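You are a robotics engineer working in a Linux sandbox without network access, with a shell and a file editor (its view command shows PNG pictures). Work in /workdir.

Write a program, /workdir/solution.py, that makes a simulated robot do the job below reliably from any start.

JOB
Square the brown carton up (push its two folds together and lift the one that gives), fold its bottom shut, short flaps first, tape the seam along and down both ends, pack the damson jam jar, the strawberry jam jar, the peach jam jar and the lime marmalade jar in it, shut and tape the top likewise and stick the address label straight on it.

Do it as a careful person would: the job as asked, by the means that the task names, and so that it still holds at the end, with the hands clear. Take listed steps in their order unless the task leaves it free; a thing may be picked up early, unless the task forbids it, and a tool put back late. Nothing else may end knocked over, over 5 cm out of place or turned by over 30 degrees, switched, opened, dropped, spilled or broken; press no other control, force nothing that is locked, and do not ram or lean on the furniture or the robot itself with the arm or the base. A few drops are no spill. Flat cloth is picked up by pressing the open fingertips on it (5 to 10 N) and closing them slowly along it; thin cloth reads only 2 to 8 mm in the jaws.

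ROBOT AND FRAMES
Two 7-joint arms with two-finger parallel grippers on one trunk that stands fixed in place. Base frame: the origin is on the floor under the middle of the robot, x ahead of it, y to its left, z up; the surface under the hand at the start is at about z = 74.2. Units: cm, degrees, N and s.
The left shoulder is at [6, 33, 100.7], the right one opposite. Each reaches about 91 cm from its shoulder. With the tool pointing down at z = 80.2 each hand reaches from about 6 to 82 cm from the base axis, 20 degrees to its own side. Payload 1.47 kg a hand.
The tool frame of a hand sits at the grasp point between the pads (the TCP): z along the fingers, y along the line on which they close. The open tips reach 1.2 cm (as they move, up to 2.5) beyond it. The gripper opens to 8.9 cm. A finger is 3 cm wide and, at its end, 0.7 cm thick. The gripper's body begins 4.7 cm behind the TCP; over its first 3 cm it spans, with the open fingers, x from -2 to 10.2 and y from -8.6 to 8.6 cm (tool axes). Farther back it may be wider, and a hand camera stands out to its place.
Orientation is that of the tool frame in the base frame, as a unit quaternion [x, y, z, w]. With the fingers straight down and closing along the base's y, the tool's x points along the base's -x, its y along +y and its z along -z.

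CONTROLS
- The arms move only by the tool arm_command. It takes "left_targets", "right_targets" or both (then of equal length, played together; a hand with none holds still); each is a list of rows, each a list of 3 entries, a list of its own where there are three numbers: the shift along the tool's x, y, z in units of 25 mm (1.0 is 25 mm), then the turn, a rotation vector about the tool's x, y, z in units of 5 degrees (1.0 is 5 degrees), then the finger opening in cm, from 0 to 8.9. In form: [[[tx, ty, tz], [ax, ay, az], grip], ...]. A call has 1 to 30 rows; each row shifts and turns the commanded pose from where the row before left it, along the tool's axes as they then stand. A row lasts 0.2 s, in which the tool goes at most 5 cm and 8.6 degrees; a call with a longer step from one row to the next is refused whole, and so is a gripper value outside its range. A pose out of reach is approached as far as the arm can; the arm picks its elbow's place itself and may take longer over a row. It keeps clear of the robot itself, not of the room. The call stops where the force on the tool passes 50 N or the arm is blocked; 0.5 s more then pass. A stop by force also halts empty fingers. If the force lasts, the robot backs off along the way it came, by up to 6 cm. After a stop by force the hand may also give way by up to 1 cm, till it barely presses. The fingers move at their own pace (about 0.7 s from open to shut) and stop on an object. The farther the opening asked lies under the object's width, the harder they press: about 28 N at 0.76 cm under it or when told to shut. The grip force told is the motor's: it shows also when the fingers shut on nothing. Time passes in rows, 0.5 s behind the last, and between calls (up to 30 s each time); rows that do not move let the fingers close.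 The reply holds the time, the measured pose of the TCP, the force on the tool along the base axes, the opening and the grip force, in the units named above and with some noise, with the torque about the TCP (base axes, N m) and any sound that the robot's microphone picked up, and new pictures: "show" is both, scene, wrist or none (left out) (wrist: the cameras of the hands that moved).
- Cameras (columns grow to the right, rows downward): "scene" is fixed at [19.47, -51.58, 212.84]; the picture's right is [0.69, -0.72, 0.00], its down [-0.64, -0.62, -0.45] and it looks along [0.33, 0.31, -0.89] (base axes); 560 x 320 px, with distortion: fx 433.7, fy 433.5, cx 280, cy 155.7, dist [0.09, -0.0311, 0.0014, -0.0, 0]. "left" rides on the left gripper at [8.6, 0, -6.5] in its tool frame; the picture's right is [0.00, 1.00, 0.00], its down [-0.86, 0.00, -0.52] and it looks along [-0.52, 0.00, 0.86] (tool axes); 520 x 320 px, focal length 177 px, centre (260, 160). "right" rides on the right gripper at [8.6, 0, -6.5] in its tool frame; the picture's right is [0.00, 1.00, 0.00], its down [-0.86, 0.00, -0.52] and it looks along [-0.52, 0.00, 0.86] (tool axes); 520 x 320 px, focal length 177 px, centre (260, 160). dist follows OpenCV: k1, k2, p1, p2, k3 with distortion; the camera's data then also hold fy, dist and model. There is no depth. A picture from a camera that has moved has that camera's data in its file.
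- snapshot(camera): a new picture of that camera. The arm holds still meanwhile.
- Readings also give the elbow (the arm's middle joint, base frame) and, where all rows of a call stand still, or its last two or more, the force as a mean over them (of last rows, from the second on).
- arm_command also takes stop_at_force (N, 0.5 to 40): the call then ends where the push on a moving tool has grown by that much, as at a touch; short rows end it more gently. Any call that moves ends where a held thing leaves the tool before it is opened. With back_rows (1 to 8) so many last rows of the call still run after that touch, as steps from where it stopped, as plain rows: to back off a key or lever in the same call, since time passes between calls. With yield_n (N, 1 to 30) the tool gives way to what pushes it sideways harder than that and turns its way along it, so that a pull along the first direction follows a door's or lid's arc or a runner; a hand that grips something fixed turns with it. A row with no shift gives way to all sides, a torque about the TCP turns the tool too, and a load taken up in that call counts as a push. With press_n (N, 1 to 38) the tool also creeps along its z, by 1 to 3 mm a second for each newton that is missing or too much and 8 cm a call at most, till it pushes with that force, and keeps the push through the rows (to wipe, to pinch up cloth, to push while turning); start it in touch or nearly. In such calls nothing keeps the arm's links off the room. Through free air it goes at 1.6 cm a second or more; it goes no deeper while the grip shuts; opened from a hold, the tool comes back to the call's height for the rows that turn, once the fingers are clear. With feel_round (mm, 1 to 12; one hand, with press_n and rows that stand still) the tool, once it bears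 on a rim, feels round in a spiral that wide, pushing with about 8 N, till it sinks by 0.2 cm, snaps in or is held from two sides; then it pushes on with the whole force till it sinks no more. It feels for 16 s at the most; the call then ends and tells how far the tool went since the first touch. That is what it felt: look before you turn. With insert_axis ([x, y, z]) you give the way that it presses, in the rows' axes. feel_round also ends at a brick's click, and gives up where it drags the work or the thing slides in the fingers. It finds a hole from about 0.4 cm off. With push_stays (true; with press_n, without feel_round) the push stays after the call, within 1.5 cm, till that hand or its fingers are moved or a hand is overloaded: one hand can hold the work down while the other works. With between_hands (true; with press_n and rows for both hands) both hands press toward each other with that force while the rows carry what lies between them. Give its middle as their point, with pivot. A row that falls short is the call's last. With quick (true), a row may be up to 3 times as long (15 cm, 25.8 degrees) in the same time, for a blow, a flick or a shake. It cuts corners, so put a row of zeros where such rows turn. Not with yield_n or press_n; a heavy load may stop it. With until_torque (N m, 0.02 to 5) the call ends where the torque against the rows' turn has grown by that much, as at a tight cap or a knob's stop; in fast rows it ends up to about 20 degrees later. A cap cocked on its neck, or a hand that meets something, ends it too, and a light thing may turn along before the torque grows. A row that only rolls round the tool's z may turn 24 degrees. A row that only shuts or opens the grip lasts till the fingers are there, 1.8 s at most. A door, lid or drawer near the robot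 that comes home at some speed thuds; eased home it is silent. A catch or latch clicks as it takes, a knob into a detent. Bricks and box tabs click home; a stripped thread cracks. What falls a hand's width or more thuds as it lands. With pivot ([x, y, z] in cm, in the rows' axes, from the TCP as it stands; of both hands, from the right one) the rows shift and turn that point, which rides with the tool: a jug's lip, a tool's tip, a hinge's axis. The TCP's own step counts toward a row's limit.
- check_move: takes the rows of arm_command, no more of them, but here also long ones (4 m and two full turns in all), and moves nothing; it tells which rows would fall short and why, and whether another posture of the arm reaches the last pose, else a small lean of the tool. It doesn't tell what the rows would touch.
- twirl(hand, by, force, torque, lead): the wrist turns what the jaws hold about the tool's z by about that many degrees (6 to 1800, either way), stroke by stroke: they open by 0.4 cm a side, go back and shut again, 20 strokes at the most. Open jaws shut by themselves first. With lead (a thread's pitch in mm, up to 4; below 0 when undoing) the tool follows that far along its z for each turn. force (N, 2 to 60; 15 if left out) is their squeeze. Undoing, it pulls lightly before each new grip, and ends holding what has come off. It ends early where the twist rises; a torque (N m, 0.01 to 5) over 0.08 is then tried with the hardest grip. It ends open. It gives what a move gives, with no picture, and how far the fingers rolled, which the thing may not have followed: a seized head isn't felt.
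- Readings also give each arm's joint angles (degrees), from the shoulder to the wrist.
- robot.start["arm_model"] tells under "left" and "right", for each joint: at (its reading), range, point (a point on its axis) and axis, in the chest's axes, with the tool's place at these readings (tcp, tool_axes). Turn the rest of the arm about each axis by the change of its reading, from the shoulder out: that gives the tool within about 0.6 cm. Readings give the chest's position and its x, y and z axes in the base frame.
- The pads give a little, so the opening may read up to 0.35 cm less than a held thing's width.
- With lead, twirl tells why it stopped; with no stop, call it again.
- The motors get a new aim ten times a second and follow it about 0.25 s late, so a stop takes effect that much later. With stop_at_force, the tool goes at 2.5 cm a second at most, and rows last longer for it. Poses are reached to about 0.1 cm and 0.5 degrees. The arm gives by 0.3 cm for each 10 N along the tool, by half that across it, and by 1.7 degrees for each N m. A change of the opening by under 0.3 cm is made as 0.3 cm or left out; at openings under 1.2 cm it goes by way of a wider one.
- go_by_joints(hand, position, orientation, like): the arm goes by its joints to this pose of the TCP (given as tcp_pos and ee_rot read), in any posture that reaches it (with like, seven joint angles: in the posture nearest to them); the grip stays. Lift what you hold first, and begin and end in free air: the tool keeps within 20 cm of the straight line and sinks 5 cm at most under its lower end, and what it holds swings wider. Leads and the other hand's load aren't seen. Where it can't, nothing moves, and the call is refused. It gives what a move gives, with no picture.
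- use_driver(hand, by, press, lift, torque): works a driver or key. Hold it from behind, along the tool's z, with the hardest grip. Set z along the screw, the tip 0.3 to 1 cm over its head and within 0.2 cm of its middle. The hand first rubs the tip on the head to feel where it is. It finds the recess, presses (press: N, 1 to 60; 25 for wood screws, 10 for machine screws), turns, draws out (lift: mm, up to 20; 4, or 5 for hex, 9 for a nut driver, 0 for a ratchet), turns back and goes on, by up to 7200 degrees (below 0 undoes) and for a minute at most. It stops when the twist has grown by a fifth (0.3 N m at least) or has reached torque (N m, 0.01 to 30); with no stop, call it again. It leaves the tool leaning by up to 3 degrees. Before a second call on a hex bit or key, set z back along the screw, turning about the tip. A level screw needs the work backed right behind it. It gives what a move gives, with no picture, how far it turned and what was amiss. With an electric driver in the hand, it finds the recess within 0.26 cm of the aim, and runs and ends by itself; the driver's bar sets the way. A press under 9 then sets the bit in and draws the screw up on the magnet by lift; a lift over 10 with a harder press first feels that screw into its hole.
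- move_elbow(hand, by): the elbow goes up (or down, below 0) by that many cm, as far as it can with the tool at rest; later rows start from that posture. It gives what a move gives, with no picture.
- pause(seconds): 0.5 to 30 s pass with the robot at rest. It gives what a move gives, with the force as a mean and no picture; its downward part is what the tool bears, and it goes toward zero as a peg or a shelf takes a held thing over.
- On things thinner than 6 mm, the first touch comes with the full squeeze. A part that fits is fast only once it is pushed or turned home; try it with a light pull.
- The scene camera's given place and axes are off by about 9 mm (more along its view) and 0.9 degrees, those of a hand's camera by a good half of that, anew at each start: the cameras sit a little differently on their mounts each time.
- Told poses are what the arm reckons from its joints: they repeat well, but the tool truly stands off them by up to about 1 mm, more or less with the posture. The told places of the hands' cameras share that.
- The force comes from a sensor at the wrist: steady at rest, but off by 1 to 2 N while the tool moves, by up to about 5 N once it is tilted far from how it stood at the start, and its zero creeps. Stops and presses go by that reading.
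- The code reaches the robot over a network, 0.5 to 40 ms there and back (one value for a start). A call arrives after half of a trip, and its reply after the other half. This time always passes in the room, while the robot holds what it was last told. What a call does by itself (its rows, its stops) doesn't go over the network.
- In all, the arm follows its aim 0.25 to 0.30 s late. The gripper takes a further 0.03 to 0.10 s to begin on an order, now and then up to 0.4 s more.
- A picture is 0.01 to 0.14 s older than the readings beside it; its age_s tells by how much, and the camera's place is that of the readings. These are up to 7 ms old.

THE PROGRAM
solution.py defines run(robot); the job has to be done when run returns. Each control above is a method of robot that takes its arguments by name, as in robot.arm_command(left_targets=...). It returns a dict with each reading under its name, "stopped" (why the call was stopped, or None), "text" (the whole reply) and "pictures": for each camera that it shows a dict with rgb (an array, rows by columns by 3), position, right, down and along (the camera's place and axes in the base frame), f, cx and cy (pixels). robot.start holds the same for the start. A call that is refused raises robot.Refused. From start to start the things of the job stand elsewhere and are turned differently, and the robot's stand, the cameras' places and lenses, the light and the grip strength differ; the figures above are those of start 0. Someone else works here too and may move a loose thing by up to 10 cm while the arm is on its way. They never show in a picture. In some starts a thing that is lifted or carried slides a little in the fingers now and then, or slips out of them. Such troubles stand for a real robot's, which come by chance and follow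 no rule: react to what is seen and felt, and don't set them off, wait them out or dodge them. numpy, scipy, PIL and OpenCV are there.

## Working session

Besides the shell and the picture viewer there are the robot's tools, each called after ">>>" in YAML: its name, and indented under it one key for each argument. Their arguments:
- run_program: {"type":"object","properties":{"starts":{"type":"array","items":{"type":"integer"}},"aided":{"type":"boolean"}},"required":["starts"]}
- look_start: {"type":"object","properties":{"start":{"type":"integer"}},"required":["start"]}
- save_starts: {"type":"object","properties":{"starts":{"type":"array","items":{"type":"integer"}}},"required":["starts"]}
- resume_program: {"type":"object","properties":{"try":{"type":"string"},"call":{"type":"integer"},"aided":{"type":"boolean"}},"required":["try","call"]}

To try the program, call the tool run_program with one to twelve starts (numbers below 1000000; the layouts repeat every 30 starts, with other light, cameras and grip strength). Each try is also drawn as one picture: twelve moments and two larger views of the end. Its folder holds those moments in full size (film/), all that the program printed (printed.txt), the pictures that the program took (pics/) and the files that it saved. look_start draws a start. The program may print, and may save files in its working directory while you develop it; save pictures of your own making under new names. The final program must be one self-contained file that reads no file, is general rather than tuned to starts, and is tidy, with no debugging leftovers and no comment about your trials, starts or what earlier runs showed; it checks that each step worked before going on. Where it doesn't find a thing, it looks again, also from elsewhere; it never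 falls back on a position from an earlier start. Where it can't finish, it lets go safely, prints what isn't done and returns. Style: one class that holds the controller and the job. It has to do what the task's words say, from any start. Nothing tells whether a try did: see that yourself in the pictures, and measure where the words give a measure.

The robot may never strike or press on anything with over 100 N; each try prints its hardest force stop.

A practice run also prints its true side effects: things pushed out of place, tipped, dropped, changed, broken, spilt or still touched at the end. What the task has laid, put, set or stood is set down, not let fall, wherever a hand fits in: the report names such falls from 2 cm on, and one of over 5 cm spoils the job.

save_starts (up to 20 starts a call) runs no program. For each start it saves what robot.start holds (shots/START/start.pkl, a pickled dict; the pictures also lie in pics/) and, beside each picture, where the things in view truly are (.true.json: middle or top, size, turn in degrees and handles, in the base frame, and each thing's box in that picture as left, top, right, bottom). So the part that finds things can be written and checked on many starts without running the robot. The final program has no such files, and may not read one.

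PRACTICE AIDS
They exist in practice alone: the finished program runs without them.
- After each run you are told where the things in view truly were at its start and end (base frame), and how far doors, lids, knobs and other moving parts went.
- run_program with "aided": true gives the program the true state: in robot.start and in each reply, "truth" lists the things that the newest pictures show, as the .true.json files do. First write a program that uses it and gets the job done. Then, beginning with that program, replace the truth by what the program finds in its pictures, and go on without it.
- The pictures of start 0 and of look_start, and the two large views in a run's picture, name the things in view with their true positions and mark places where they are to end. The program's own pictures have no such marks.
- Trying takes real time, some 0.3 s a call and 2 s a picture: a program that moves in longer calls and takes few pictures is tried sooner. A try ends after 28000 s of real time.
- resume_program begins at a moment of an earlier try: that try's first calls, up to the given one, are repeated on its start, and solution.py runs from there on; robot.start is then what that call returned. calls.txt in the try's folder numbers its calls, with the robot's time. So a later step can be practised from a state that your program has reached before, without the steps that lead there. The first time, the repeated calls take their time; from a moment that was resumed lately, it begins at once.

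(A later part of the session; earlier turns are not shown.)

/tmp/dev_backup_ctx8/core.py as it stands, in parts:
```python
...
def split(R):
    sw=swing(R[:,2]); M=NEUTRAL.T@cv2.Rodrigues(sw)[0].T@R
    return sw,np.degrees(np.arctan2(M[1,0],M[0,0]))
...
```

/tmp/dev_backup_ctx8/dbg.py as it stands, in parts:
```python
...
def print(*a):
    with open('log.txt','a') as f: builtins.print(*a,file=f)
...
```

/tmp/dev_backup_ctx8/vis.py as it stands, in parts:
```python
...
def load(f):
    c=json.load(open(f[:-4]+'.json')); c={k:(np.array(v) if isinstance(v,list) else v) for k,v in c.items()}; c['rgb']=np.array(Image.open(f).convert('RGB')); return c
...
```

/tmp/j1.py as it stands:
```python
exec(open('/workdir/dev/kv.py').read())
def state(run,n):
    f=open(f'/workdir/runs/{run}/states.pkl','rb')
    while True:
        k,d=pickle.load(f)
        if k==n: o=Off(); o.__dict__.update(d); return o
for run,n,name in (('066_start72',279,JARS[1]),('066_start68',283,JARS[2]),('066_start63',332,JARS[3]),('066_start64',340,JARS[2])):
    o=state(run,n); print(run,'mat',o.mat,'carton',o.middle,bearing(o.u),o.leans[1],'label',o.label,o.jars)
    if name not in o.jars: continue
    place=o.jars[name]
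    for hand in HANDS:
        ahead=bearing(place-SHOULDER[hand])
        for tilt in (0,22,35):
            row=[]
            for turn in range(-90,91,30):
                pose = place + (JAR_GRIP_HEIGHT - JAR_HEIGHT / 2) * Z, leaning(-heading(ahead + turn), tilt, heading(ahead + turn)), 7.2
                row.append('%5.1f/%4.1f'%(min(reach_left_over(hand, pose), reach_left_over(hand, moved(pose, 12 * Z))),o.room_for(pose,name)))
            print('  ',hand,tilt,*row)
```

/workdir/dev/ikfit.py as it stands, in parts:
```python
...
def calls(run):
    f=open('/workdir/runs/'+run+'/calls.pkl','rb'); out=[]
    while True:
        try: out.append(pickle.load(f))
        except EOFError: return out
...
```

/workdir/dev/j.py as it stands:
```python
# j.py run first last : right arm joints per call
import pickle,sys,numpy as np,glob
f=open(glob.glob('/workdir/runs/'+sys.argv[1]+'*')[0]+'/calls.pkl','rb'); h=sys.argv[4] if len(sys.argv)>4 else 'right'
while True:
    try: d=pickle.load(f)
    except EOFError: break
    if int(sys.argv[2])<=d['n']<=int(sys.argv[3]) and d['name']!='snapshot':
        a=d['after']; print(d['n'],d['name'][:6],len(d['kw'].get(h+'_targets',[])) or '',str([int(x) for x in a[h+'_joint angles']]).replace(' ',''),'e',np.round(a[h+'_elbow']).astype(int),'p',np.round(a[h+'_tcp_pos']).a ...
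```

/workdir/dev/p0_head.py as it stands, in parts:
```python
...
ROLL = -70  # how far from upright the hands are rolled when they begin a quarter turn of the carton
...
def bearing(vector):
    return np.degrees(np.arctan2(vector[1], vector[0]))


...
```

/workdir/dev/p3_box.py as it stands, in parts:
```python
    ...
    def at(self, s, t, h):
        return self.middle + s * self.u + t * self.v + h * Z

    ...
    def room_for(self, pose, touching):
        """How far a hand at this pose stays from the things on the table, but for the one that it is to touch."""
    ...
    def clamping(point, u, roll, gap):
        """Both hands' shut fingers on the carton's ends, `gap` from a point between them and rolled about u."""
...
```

```bash
cd /workdir && awk '$1>=238 && $1<=305 || /!!|true/' runs/066_start88/log.txt | tail -42 | cut -c1-230; python3 dev/j.py 066_start88 268 278 left; cat > /tmp/j4.py <<'P'
exec(open('/tmp/j1.py').read().split('for run,n')[0])
o=state('066_start88',272); print(o.mat,o.middle,bearing(o.u),o.jars,o.label)
f=open('/workdir/runs/066_start88/calls.pkl','rb')
while True:
    c=pickle.load(f)
    if c['n']==273: break
a=c['after']; pose=np.array(a['left_tcp_pos']),Rotation.from_quat(a['left_ee_rot']).as_matrix(),0
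print(pose, a['text'].split('\n')[-3:],a['left_contact_force'],a['left_torque'])
for h in (0,):
  p=o.clamping(o.at(0,-2.5,1.5),o.u,ROLL,12.38)['left']; print(p[0],o.room_for(p,'carton'),o.room_for(pose,'carton'))
P
python3 /tmp/j4.py
```

```text
270 carton fit on flaps [ 58.95 -29.78 -88.19  -0.4   90.    80.3   83.95] 0.87
270 carton fit on flaps [ 58.95 -29.78 -88.16  -0.37  90.    80.32  83.95] 0.87
270 carton fit on flaps [ 58.95 -29.78 -88.17  -0.41  90.    80.31  83.94] 0.87
270 carton fit on flaps [ 65.82  20.7  -98.99   0.18  90.    80.1   83.7 ] 0.41
270 carton fit on flaps [ 59.08 -20.52 -91.97  -0.8   90.    79.92  83.61] 0.44
270 carton fit on flaps [ 59.48 -31.58 -76.81   1.57  90.    80.12  83.7 ] 0.74
270 carton fit on flaps [ 59.33 -31.31 -79.34   1.23  90.    80.15  83.7 ] 0.78
270 carton fit lying [ 63.   -29.67 -88.26   0.14  90.    80.1   83.71] 0.96
      true [63.0,-30.0,81.5] -88.6 wall 88.8
  !! 273 stopped in row 8 (left hand): the force on the tool passed its limit at 58 N (the readings are from after the  [] [[-7, 80, 69, 109, -6, -50, -52], [-99, 84, 75, 118, -3, 34, -82]]
273 TROUBLE hard stop L[-13.0,-1.6,8.2] F[-0.1,-1.5,4.8] w0.0 [-7,80,69,109,-6,-50,-52] R[13.1,-2.1,4.1] F[0.4,-0.3,-1.7] w0.0 [-99,84,75,118,-3,34,-82]
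281 carton fit lying [ 66.63 -24.84 -89.4   -0.21  90.    80.1   83.72] 0.96
      true [66.7,-25.1,81.5] -89.4 wall 88.9
283 carton fit lying [ 66.71 -24.66 -89.92  -0.13  90.    80.1   83.7 ] 0.97
288 clamped L[-10.4,-1.6,1.3] F[-10.2,-1.5,0.9] w0.0 [-12,90,70,103,-7,-40,-60] R[10.8,-1.9,1.4] F[9.9,-1.1,1.1] w0.0 [-90,88,73,122,-3,17,-83]
289 turned L[-10.6,1.4,8.4] F[-11.7,-0.4,-1.1] w0.0 [21,72,23,32,31,68,25] R[10.4,1.2,8.4] F[12.3,-0.6,-0.9] w0.0 [-41,70,47,41,2,104,0]
291 down L[-10.5,1.4,1.8] F[-11.3,-1.1,1.2] w0.0 [21,78,24,33,31,64,20] R[10.5,1.4,1.9] F[11.0,1.0,3.5] w0.0 [-39,76,44,40,1,101,-3]
298 carton fit lying [ 64.84 -29.81 -88.4    0.08  90.    80.1   83.7 ] 0.82
298 carton fit lying [ 64.83 -29.81 -88.39   0.06  90.    80.1   83.7 ] 0.82
298 carton fit lying [ 64.84 -29.81 -88.15  -0.03  90.    80.1   83.7 ] 0.82
298 carton fit upright [ 61.96 -29.86 -88.51  -0.41   0.29   0.44   0.49] 0.86
298 carton fit upright [ 61.96 -29.86 -88.52  -0.43   0.29   0.46   0.47] 0.86
298 carton fit upright [ 61.97 -29.86 -88.47  -0.34   0.3    0.45   0.48] 0.86
300 carton fit lying [ 64.84 -29.83 -88.32  -0.05  90.    80.1   83.7 ] 0.82
300 carton fit lying [ 64.84 -29.84 -88.47  -0.08  90.    80.1   83.72] 0.82
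300 carton fit lying [ 64.85 -29.86 -88.5   -0.15  90.    80.1   83.7 ] 0.82
300 carton fit upright [ 61.94 -29.88 -88.63  -0.15   0.28   0.42   0.48] 0.85
300 carton fit upright [ 61.95 -29.88 -88.59  -0.26   0.29   0.45   0.48] 0.86
300 carton fit upright [ 61.96 -29.88 -88.79  -0.48   0.29   0.43   0.47] 0.85
302 carton fit lying [ 65.05 -29.79 -88.05   0.19  90.    80.1   83.7 ] 0.77
302 carton fit lying [ 65.06 -29.88 -89.34  -0.05  90.    80.1   83.72] 0.77
302 carton fit lying [ 65.02 -29.85 -88.33   0.03  90.    80.1   83.7 ] 0.77
302 carton fit upright [ 61.73 -29.91 -87.67  -0.12   0.15   0.29   0.31] 0.8
302 carton fit upright [ 61.71 -29.91 -88.33  -0.1    0.17   0.32   0.31] 0.8
302 carton fit upright [ 61.66 -29.94 -88.73  -0.3    0.19   0.31   0.28] 0.8
304 carton fit lying [ 65.16 -29.42 -88.55  -0.09  90.    80.1   83.7 ] 0.82
304 carton fit lying [ 65.19 -29.34 -88.23   0.36  90.    80.1   83.7 ] 0.82
304 carton fit lying [ 65.14 -29.41 -88.89   0.04  90.    80.1   83.7 ] 0.82
304 carton fit upright [ 62.21 -29.81 -88.99  -0.32   0.08   0.29   0.22] 0.87
304 carton fit upright [ 62.23 -29.77 -88.78  -0.29   0.09   0.25   0.24] 0.87
304 carton fit upright [ 62.23 -29.77 -88.89  -0.34   0.08   0.25   0.23] 0.87
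304 TROUBLE the carton is not to be seen as it should stand L[-66.0,-25.2,30.4] F[0.1,0.2,0.1] w0.0 [-8,-29,2,119,1,90,-6] R[8.0,-7.0,39.2] F[1.6,-0.7,-0.2] w8.9 [-3,-4,-8,89,14,80,-11]
268 go_by_  [-7,-29,1,119,0,90,-6] e [ -4  32 129] p [ 38  36 112] F [0 0 0] 
269 arm_co  [-7,-29,1,119,0,89,-6] e [ -4  32 129] p [ 38  36 112] F [0 0 0] 
271 go_by_  [-27,42,86,118,29,-30,-51] e [ 26  38 122] p [ 59  -9 111] F [-1  0  0] 
272 go_by_  [-27,42,86,117,29,-30,-51] e [ 26  38 122] p [ 59  -9 111] F [-1  0  0] 
273 arm_co 8 [-7,80,69,109,-6,-50,-52] e [ 36  32 104] p [ 59 -15  90] F [-2  0  5] stopped in row 8 (left hand): 
274 arm_co 3 [-10,63,75,111,11,-44,-52] e [ 33  33 113] p [ 60 -15 102] F [-1  0 -1] 
275 arm_co 1 [-10,62,75,111,11,-44,-52] e [ 33  33 113] p [ 60 -15 102] F [-1  0 -1] 
276 go_by_  [-8,-29,1,119,1,90,-6] e [ -4  31 129] p [ 38  36 112] F [0 0 0] 
277 arm_co  [-8,-29,1,118,1,90,-6] e [ -4  32 129] p [ 38  36 112] F [0 0 0] 
278 arm_co  [-8,-29,1,118,1,90,-6] e [ -4  32 129] p [ 38  36 112] F [0 0 0] 
[ 71.25 -32.96  74.2 ] [ 63.   -29.67  81.58] -88.26150847090334 {'damson jam jar': array([59.59, -5.87, 77.1 ]), 'strawberry jam jar': array([58.58, 10.98, 77.1 ]), 'peach jam jar': array([68.89,  9.99, 77.1 ]), 'lime marmalade jar': array([67.71, -8.67, 77.1 ])} (array([79.46, -0.91, 81.5 ]), np.float64(3.3322250209227566))
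(array([ 59.37, -14.8 ,  90.15]), array([[ 0.28, -0.71,  0.64],
       [ 0.07, -0.66, -0.75],
       [ 0.96,  0.25, -0.14]]), 0) ['chest axes: [[1.0, 0.0, -0.0002], [0.0, 1.0, 0.0003], [0.0002, -0.0003, 1.0]]', 'stops so far: 4, the hardest at 58 N', 'stopped in row 8 (left hand): the force on the tool passed its limit at 58 N (the readings are from after the stop); the commanded pose is now the measured one'] [-1.5, 0.1, 4.8] [-0.15, -0.15, 0.11]
[ 59.05 -15.04  83.45] 0.7557848886683103 4.917472159866202
```

```bash
cd /workdir && wc -l dev/p*.py && cat dev/p0_head.py dev/p0_shapes.py dev/p1_motion.py
```

```text
  134 dev/p0_head.py
  163 dev/p0_shapes.py
  177 dev/p1_motion.py
  262 dev/p2_vision.py
  345 dev/p3_box.py
  154 dev/p4_tape.py
  111 dev/p5_jars.py
  107 dev/p6_label.py
   97 dev/p7_run.py
 1550 total
"""Square up a flat carton, tape its bottom, pack four jars, tape its top and stick the label on.

Units are cm, degrees and N in the robot's base frame. A pose is (TCP position, tool axes, finger opening).
The carton's frame: u runs along its length from its left end to its right end, v across it away from the
robot; s, t and h are distances along u, v and upward from the middle of its walls.
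"""
import functools
import itertools
import re

import cv2
import numpy as np
from scipy.ndimage import binary_fill_holes
from scipy.optimize import least_squares
from scipy.spatial.transform import Rotation

X, Y, Z = np.eye(3)
HANDS = ('left', 'right')
SIDE = {'left': 1, 'right': -1}

# The robot.
SHOULDER = {'left': np.array([6, 33, 100.7]), 'right': np.array([6, -33, 100.7])}
CAMERA_PLACE, CAMERA_TILT = np.array([8.6, 0, -6.5]), -31
WRIST_LENGTH = 24.7
ARM_GIVE, WRIST_GIVE = 0.05, 2.8e-4  # cm for each N, and radians for each N cm
DOWN = np.diag([1.0, -1.0, -1.0])  # fingers down, camera on the far side
REST = {'left': np.array([38.0, 36, 112]), 'right': np.array([46.0, -36, 114])}
ELBOW_UP = [0, -10, 0, 110, 0, 80, 0]
ELBOW_OUT = [-70, 35, 65, 115, 30, 55, -40]
WRIST_ROLLED = [0, 0, 0, 102, 32, 30, 96]
ELBOW_WIDE = {'left': [-30, 70, 75, 120, 0, -40, -65], 'right': [-75, 65, 70, 130, 0, -5, -75]}

# The carton. Heights are from the middle of its walls.
HALF_LENGTH, HALF_WIDTH, FLAP, CARD = 10.0, 7.0, 7.0, 0.38
SHORT_HINGE, LONG_HINGE, LID = 4.2, 4.58, 4.96
FLAT_HALF_LENGTH = 17.2
ROLL = -70  # how far from upright the hands are rolled when they begin a quarter turn of the carton
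MAT_TOP = 74.2
MIDDLE_HEIGHT = {'flat': 0.55, 'lying': 7.38, 'on flaps': 11.58, 'upright': 4.96}

# The tape gun, from the middle of its outline: along it toward the roller, and across it toward the roll.
GUN_GRIP, GUN_ROLLER, GUN_ROLL = np.array([-5.2, -1.74, 0.25]), np.array([14.1, -5.0, 0]), np.array([4.1, 0.95, 0])
GUN_HEIGHT, GUN_LEAN, GUN_SAG, ROLLER_RADIUS, EDGE_RADIUS = 76.9, 42, 46.5, 1.2, 1.55
ROLLER_AT_WALL = HALF_LENGTH + CARD + ROLLER_RADIUS

JARS = ('damson jam jar', 'strawberry jam jar', 'peach jam jar', 'lime marmalade jar')
JAR_RADIUS, JAR_HEIGHT, JAR_GRIP_HEIGHT, TABLE_TOP = 2.5, 6.2, 4.7, 74.0
JAR_SLOTS = ((-3.9, 2.9, 22), (3.9, 2.9, 22), (-3.9, -2.9, 0), (3.9, -2.9, 0))  # s, t, and the hand's tilt

# The label: how far its stripe is from its near end, how deep it is gripped, and by what angle it droops from the fingers.
LABEL_HALF_SIZE, LABEL_HEIGHT, LABEL_STRIPE, LABEL_GRIP, LABEL_DROOP = np.array([5.7, 4.6, 0]), 81.5, 4.5, 1.5, 6
MAT_HALF_SIZE = np.array([16, 22, 0])

GOOD_FIT = 0.88

# Ranges of hue, each with a range of saturation and a least brightness.
COLOURS = {'card': [(17, 50, 0.24, 1, 0.1), (28, 68, 0.12, 1, 0.93)], 'mat': [(122, 190, 0.2, 1, 0.12)],
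           'red': [(-15, 15, 0.45, 1, 0.12)], 'grey': [(0, 360, 0, 0.24, 0.12)],
           'damson jam jar': [(255, 335, 0.33, 1, 0.12)], 'strawberry jam jar': [(-15, 12, 0.36, 1, 0.12)],
           'peach jam jar': [(13, 27, 0.3, 1, 0.4), (27, 32.5, 0.5, 1, 0.4), (32.5, 42, 0.5, 1, 0.93)],
           'lime marmalade jar': [(58, 120, 0.33, 1, 0.12)]}


def sin(degrees):
    return np.sin(np.radians(degrees))


def cos(degrees):
    return np.cos(np.radians(degrees))


def unit(vector):
    return np.asarray(vector, float) / np.linalg.norm(vector)


def heading(degrees):
    return np.array([cos(degrees), sin(degrees), 0.0])


def bearing(vector):
    return np.degrees(np.arctan2(vector[1], vector[0]))


def turned(axis, degrees):
    return cv2.Rodrigues(unit(axis) * np.radians(degrees))[0]


def turn_vector(matrix):
    return np.degrees(cv2.Rodrigues(matrix)[0].ravel())


def tool_axes(fingers, camera):
    """Tool axes with the fingers along one direction and the camera's side toward another."""
    z = unit(fingers)
    x = unit(camera - z * (camera @ z))
    return np.column_stack([x, np.cross(z, x), z])


def leaning(toward, tilt, camera):
    """Tool axes with the fingers down and the wrist leaning toward a level direction."""
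    return tool_axes(-sin(tilt) * unit(toward) - cos(tilt) * Z, camera)


def finger_reach(opening):
    """How far the fingertips stand beyond the TCP."""
    return 1.2 + 1.3 * np.sqrt(max(0.0, 1 - (opening / 8.9) ** 2.2))


def by_tips(tips, axes, opening=0.0):
    return tips - finger_reach(opening) * axes[:, 2], axes, opening


def moved(pose, shift):
    return (pose[0] + shift, *pose[1:])


def swing_and_twist(hand, axes):
    """Tool axes as a swing of the fingers from straight down and a twist about them, within the wrist's range."""
    across = np.cross(-Z, axes[:, 2])
    size = np.linalg.norm(across)
    swing = across / size * np.arctan2(size, -axes[2, 2]) if size > 1e-9 else np.zeros(3)
    rest = DOWN @ cv2.Rodrigues(swing)[0].T @ axes
    twist = bearing(rest[:, 0])
    return swing, twist + 360 * SIDE[hand] * (twist * SIDE[hand] < -172)


def reach_left_over(hand, pose):
    """How much farther the arm could stretch at this pose."""
    arm = pose[0] - WRIST_LENGTH * pose[1][:, 2] - SHOULDER[hand]
    along = unit(arm) @ pose[1][:, 2]
    return np.sqrt(64.9 ** 2 - (7.6 * along) ** 2) + 7.6 * np.sqrt(1 - along ** 2) - np.linalg.norm(arm)



# A solid is a set of points that stands for its convex hull, and a shape is a list of solids.

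def block(middle, half, axes=np.eye(3)):
    return middle + (np.array(list(itertools.product((-1, 1), repeat=3))) * half) @ axes.T


def drum(middle, radius, half_height):
    return np.array([middle + radius * heading(a) + z * Z for a in range(0, 360, 10) for z in (-half_height, half_height)])


def placed(shape, place, axes):
    return [place + solid @ axes.T for solid in shape]


def carton_shape(stance, skew, leans):
    """The carton about its middle, with its end walls `skew` out of square.

    `leans` tells, for its bottom and its top, how far the short flaps, the near and the far long flap lean in.
    """
    if stance == 'flat':
        return [block(-0.1 * Z, [FLAT_HALF_LENGTH, LONG_HINGE + FLAP, 0.45])]
    shape = []
    for out, apart, half, hinge, which in ((X, HALF_LENGTH, HALF_WIDTH, SHORT_HINGE, 0), (-X, HALF_LENGTH, HALF_WIDTH, SHORT_HINGE, 0),
                                           (-Y, HALF_WIDTH, HALF_LENGTH, LONG_HINGE, 1), (Y, HALF_WIDTH, HALF_LENGTH, LONG_HINGE, 2)):
        along = np.cross(Z, out)
        shape.append(block((apart + CARD / 2) * out, [half + CARD, CARD / 2, LONG_HINGE], np.column_stack([along, out, Z])))
        for end, lean in zip((-Z, Z), leans[:, which]):
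            flap, face = cos(lean) * end - sin(lean) * out, sin(lean) * end + cos(lean) * out
            shape.append(block(apart * out + hinge * end + FLAP / 2 * flap + CARD / 2 * face, [half, CARD / 2, FLAP / 2],
                               np.column_stack([along, face, flap])))
    turn = turned(X, {'upright': 0, 'lying': 90, 'on flaps': 180}[stance])
    return placed(shape, np.zeros(3), turn @ np.column_stack([X, sin(skew) * X + cos(skew) * Y, Z]))


def gun_shape():
    """The red parts of the tape gun: the core of its roll and its handle."""
    return [drum(GUN_ROLL + 2.6 * Z, 3.7, 0.05), block([-9.2, GUN_GRIP[1], GUN_GRIP[2]], [6.1, 1.05, 1.4])]


def hand_shape(opening):
    """The two fingers, their links, and then the rest of the hand."""
    return ([block([0, side * (opening / 2 + 0.8), finger_reach(opening) - 3], [1.9, 1.3, 3.5]) for side in (-1, 1)]
            + [block([0, side * (opening / 4 + 4), -4.5], [2.2, 2.6, 2.2]) for side in (-1, 1)]
            + [block([0, 0, -16], [5, 6, 11.5]), block([8, 0, -7.5], [3, 5, 2.5])])


def hand_outline(opening):
    """Points on the outside of a hand and its wrist."""
    tip, links = finger_reach(opening), 5 + 3.6 * opening / 8.9
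    parts = [((-1.5, 1.5), (opening / 2 + 0.7,), (tip,)), ((-1.5, 1.5), (opening / 2 + 1.2,), (tip - 3,)),
             ((-1.8, 1.8), (links,), (-4.3, -6)), ((-2.3, 2.3), (0, 2.6, 5.2), (-4.7,)), ((-6,), (2,), (-9, -12)),
             ((-3.8, 0, 3.8), (0, 4), (-9, -12, -15)), ((7, 10.2), (0, 2.3, 4.5), (-5.5, -9)),
             ((-4.8, 0, 4.8), (0, 4.5), (-18, -21, -24, -27))]
    return np.array([(x, side * y, z) for part in parts for x, y, z in itertools.product(*part) for side in (-1, 1)])


def project(view, points):
    local = (points - view['place']) @ view['axes']
    return view['centre'] + view['f'] * local[..., :2] / np.maximum(local[..., 2:], 0.5)


def rays(view, pixels):
    return np.insert((pixels - view['centre']) / view['f'], 2, 1, axis=-1) @ view['axes'].T


def on_level(view, pixels, height):
    """Where the rays through some pixels meet a level plane."""
    along = rays(view, pixels)
    return view['place'] + along * (height - view['place'][2]) / np.minimum(along[..., 2:], -1e-3)


def drawn(view, shape):
    """How much of each pixel a shape covers."""
    rows, columns = view['hsv'].shape[:2]
    canvas = np.zeros((2 * rows, 2 * columns), np.uint8)
    for solid in shape:
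        if ((solid - view['place']) @ view['axes'][:, 2]).max() > 1:
            cv2.fillConvexPoly(canvas, cv2.convexHull(np.int32(32 * project(view, solid) - 8)), 255, shift=4)
    return cv2.resize(canvas, (columns, rows), interpolation=cv2.INTER_AREA).astype(np.float32) / 255


def coloured(view, colour):
    hue, saturation, value = cv2.split(view['hsv'])
    return np.any([((hue - first) % 360 < last - first) & (palest <= saturation) & (saturation <= deepest) & (value > least)
                   for first, last, palest, deepest, least in COLOURS[colour]], axis=0)


def grown(mask, pixels):
    return cv2.dilate(mask.astype(np.uint8), np.ones((2 * pixels + 1,) * 2, np.uint8)) > 0


def patches(mask, least):
    """The pixels of each connected patch of a mask, the largest first."""
    _, labels, stats, _ = cv2.connectedComponentsWithStats(grown(~grown(~mask, 1), 1).astype(np.uint8))
    order = [index for index in 1 + np.argsort(-stats[1:, 4]) if stats[index, 4] >= least]
    return [np.argwhere(labels == index)[:, ::-1] + 0.5 for index in order]


def corrected(view, error):
    """A view with its camera shifted along, and turned about, its own axes."""
    return {**view, 'place': view['place'] + view['axes'] @ error[:3],
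            'axes': view['axes'] @ cv2.Rodrigues(np.radians(error[3:]))[0]}


def mount_errors(views):
    """How the hands' cameras must sit on their mounts for the rays to the same spots in different views to meet."""
    def gaps(one, other, pixels, other_pixels):
        base = unit(other['place'] - one['place'])
        a, b = (along / np.linalg.norm(along, axis=1, keepdims=True) for along in (rays(one, pixels), rays(other, other_pixels)))
        across_a, across_b = np.cross(base, a), np.cross(base, b)
        return one['f'] * (across_a * b).sum(1) / np.sqrt((across_a ** 2 + across_b ** 2).sum(1))

    def misfit(errors):
        true = [corrected(view, errors[:6] if view['hand'] == 'left' else errors[6:]) for view in views]
        return np.concatenate([gaps(true[i], true[j], a, b) for i, j, a, b in pairs] + [0.5 * errors])

    finder, pairs = cv2.SIFT_create(contrastThreshold=0.01, enable_precise_upscale=True), []
    spots = [finder.detectAndCompute(np.uint8(255 * view['rgb'].mean(2)), np.uint8(view['clear'])) for view in views]
    for i, j in itertools.combinations(range(len(views)), 2):
        alike = [spots[i][0][best.queryIdx].pt + spots[j][0][best.trainIdx].pt
                 for best, second in cv2.BFMatcher().knnMatch(spots[i][1], spots[j][1], k=2)
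                 if best.distance < 0.75 * second.distance]
        if len(alike) >= 8 and np.linalg.norm(views[i]['place'] - views[j]['place']) > 5:
            a, b = np.hsplit(np.array(alike) + 0.5, 2)
            near = abs(gaps(views[i], views[j], a, b)) < 8
            pairs.append((i, j, a[near], b[near]))
    errors = np.zeros(12)
    for scale in (2, 0.3):
        errors = least_squares(misfit, errors, loss='cauchy', f_scale=scale).x
    return {'left': errors[:6], 'right': errors[6:]}


def fit(targets, model, guess, spread, blurs=(12, 5, 2)):
    """The values with which a model's outlines lie best on what pictures show, and how well they agree (0 to 1).

    A target is (pixels that show the thing, pixels that count); the model gives a drawing for each target.
    `spread` says how far the values may be from the guess, in cm or degrees.
    """
    def misfit(values, blur):
        parts = [cv2.resize((drawing - seen) * counts, None, fx=1.5 / blur, fy=1.5 / blur, interpolation=cv2.INTER_AREA)
                 for drawing, (seen, counts) in zip(model(values), targets)]
        parts = [cv2.GaussianBlur(part, (0, 0), 1.5).ravel() for part in parts]
        return np.r_[np.concatenate(parts) * np.sqrt(blur), (values - guess) / spread]

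    best = np.array(guess, float)
    for blur in blurs:
        steps = np.eye(len(best)) * 0.2 * np.sqrt(blur)
        for _ in range(6):
            slopes = np.column_stack([(misfit(best + step, blur) - misfit(best - step, blur)) / (2 * step.max())
                                      for step in steps])
            change = np.linalg.lstsq(slopes, -misfit(best, blur), rcond=None)[0]
            best += change
            if np.abs(change).max() < 0.02 * blur:
                break
    both = either = 0
    for drawing, (seen, counts) in zip(model(best), targets):
        inside = drawing > 0.5
        near = grown(inside, 1 + int(0.1 * np.sqrt(inside.sum()))) & counts
        both += (inside & seen & counts).sum()
        either += max(((inside | seen) & near).sum(), 0.4 * inside.sum(), 30)
    return best, both / either



class Trouble(Exception):
    """A step did not work."""


class Refusal(Trouble):
    """The robot refused a call."""


class Slipped(Trouble):
    """What a hand carried has left it."""


class CartonPacker:
    def __init__(self, robot):
        self.robot = robot
        self.reading = dict(robot.start)
        self.arms = robot.start.get('arm_model')
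        self.aim = {hand: (*self.pose(hand), 0.0 if self.reading[hand + '_finger_force'] > 10
                           else min(8.9, self.opening(hand))) for hand in HANDS}
        self.camera_error = {hand: np.zeros(6) for hand in HANDS}
        self.white = {hand: np.ones(3, np.float32) for hand in HANDS}
        self.held = self.mat = self.label = self.gun = self.gun_home = self.roller = self.gun_axes = None
        self.middle, self.u, self.v, self.skew, self.leans = np.zeros(3), -Y, X, 0, np.zeros((2, 3))
        self.stance, self.possible_stances = 'flat', set()
        self.label_in_hand = self.label_laid = False
        self.jars, self.lifted, self.packed, self.sounds = {}, set(), {}, ''

    # ---------------------------------------------------------------- readings and motion

    def call(self, control, **arguments):
        try:
            reply = getattr(self.robot, control)(**arguments)
        except self.robot.Refused as refusal:
            raise Refusal(f'the robot refused a move ({refusal})') from None
        self.reading.update(reply)
        self.sounds += reply.get('heard') or ''
        return reply

    def pose(self, hand):
        return (np.array(self.reading[hand + '_tcp_pos'], float),
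                Rotation.from_quat(self.reading[hand + '_ee_rot']).as_matrix())

    def opening(self, hand):
        return self.reading[hand + '_gripper_width']

    def force(self, hand):
        return np.array(self.reading[hand + '_contact_force'], float)

    def tips(self, hand):
        position, axes = self.pose(hand)
        return position + finger_reach(min(8.9, self.opening(hand))) * axes[:, 2]

    def path(self, ways, step, turn, rows, on):
        """The poses, row by row, that take each hand through its waypoints."""
        paths = {hand: [self.aim[hand] if on else (*self.pose(hand), self.aim[hand][2])] for hand in ways}
        for index in range(max(map(len, ways.values()))):
            legs, count = {}, rows
            for hand, way in ways.items():
                start, given = paths[hand][-1], (*way[min(index, len(way) - 1)], None, None)
                end = [old if new is None else new for old, new in zip(start, given)]
                (swing0, twist0), (swing1, twist1) = (swing_and_twist(hand, pose[1]) for pose in (start, end))
                degrees = np.degrees(np.linalg.norm(swing1 - swing0)) + abs(twist1 - twist0)
                if degrees < 40:
                    degrees = 1.05 * np.linalg.norm(turn_vector(start[1].T @ end[1]))
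                count = max(count, int(np.ceil(max(np.linalg.norm(end[0] - start[0]) / step, degrees / turn))))
                legs[hand] = np.r_[start[0], swing0, twist0], np.r_[end[0], swing1, twist1], end[2]
            for hand, (first, last, opening) in legs.items():
                for row in np.linspace(first, last, count + 1)[1:]:
                    paths[hand].append((row[:3], cv2.Rodrigues(row[3:6])[0] @ DOWN @ turned(Z, row[6]), opening))
        return paths

    @staticmethod
    def rows_of(path):
        return [[(axes.T @ (end - start) / 2.5).tolist(), (turn_vector(axes.T @ end_axes) / 5).tolist(), float(opening)]
                for (start, axes, _), (end, end_axes, opening) in zip(path, path[1:])]

    def move(self, left=None, right=None, step=4.5, turn=8.4, rows=1, hold=0, on=False, **options):
        """Take the hands through poses; a part left out or None stays. Tells whether they got there untouched.

        The way starts from the measured pose, or with `on` from the last aim, which keeps a push as it is.
        """
        ways = {hand: way if isinstance(way, list) else [way]
                for hand, way in zip(HANDS, (left, right)) if way is not None}
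        paths = {hand: path + path[-1:] * hold for hand, path in self.path(ways, step, turn, rows, on).items()}
        while min(map(len, paths.values())) > 1:
            parts = {hand: path[:31] for hand, path in paths.items()}
            reply = self.call('arm_command', **{hand + '_targets': self.rows_of(part) for hand, part in parts.items()},
                              **options)
            stop, short = reply['stopped'] or '', 'out of reach' in reply['text']
            self.aim.update({hand: part[-1] for hand, part in parts.items()})
            for hand in HANDS if stop else parts if short or 'press_n' in options else ():
                self.aim[hand] = (*self.pose(hand), self.aim[hand][2])
            self.check_hold()
            self.need(not short, 'a hand could not reach its place')
            if 'left the tool' in stop:
                row = int(re.search(r'row (\d+)', stop).group(1))
                paths = self.path({hand: path[row:] for hand, path in paths.items()}, step, turn, 1, False)
            elif stop:
                self.need('stop_at_force' in options, 'a hand met something in its way')
                return False
            else:
                paths = {hand: path[30:] for hand, path in paths.items()}
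        return True

    def shift(self, hand, by, **options):
        start = self.aim[hand] if options.get('on') else self.pose(hand)
        return self.move(**{hand: (start[0] + by,)}, **options)

    def grip(self, hand, opening):
        self.move(**{hand: (None, None, opening)}, on=True)
        return self.opening(hand)

    def bear(self, hand, push, free, travel=2.0):
        """Feel ahead till the hand pushes with a force and nothing sideways, by the reading `free` of no touch."""
        start, size = self.aim[hand][0], np.linalg.norm(push)
        for _ in range(14):
            felt, fingers = free - self.force(hand), self.aim[hand][1][:, 2]
            missing = push - felt
            if np.linalg.norm(missing) < max(1.0, 0.15 * size):
                return True
            if np.linalg.norm(self.pose(hand)[0] - start) > travel:
                break
            step = 0.06 * missing - 0.035 * fingers * (fingers @ missing)
            if felt @ push < size:
                step = 0.4 * push / size
            self.shift(hand, step / max(1, np.linalg.norm(step) / 0.7), step=0.5, hold=1, on=True)
        return felt @ push > 0.6 * size ** 2

    def posed(self, hand, angles):
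        """The pose that a hand has at some joint angles."""
        model = self.arms[hand]
        position, axes = np.array(model['tcp']), np.array(model['tool_axes']).T
        for angle, at, point, axis in reversed(list(zip(angles, model['at'], model['point'], model['axis']))):
            turn = turned(axis, angle - at)
            position, axes = point + turn @ (position - point), turn @ axes
        return position + self.reading['chest position'], axes

    def go(self, hand, pose, like):
        """Take a hand through free air to a pose, in the arm's posture that is nearest to some joint angles.

        Where the robot finds no way there, the tool is led along a share of the way that turning the joints evenly gives.
        """
        for share in (1 / 3, 1 / 2, 1):
            try:
                reply = self.call('go_by_joints', hand=hand, position=pose[0].tolist(), like=list(like),
                                  orientation=Rotation.from_matrix(pose[1]).as_quat().tolist())
            except Refusal:
                angles, off = np.array(self.reading[hand + '_joint angles']), pose[0] - self.posed(hand, like)[0]
                lowest = [-np.inf, -np.inf, min(self.pose(hand)[0][2], pose[0][2])]
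                way = [moved(self.posed(hand, angles + f * (like - angles)), f * off) for f in np.linspace(0, share, 6)[1:]]
                self.move(**{hand: [(np.maximum(position, lowest), axes) for position, axes in way] + [pose[:2]] * (share == 1)})
                continue
            self.aim[hand] = (*self.pose(hand), self.aim[hand][2])
            self.check_hold()
            self.need(not reply['stopped'], 'a hand met something in its way')
            return

    def carries(self, hand):
        return self.held[1] if self.held and self.held[0] == hand else None

    def check_hold(self):
        """Notice when the fingers have shut on nothing, although they should carry a thing."""
        if self.held and self.opening(self.held[0]) < 1:
            name, self.held = self.held[1], None
            raise Slipped(f'the {name} slipped out of the fingers')

    def rest(self, hand):
        self.go(hand, (REST[hand], DOWN), ELBOW_UP)

    def need(self, condition, trouble):
        if not condition:
            raise Trouble(trouble)

    def mark(self, tag, *values):
        pass
```

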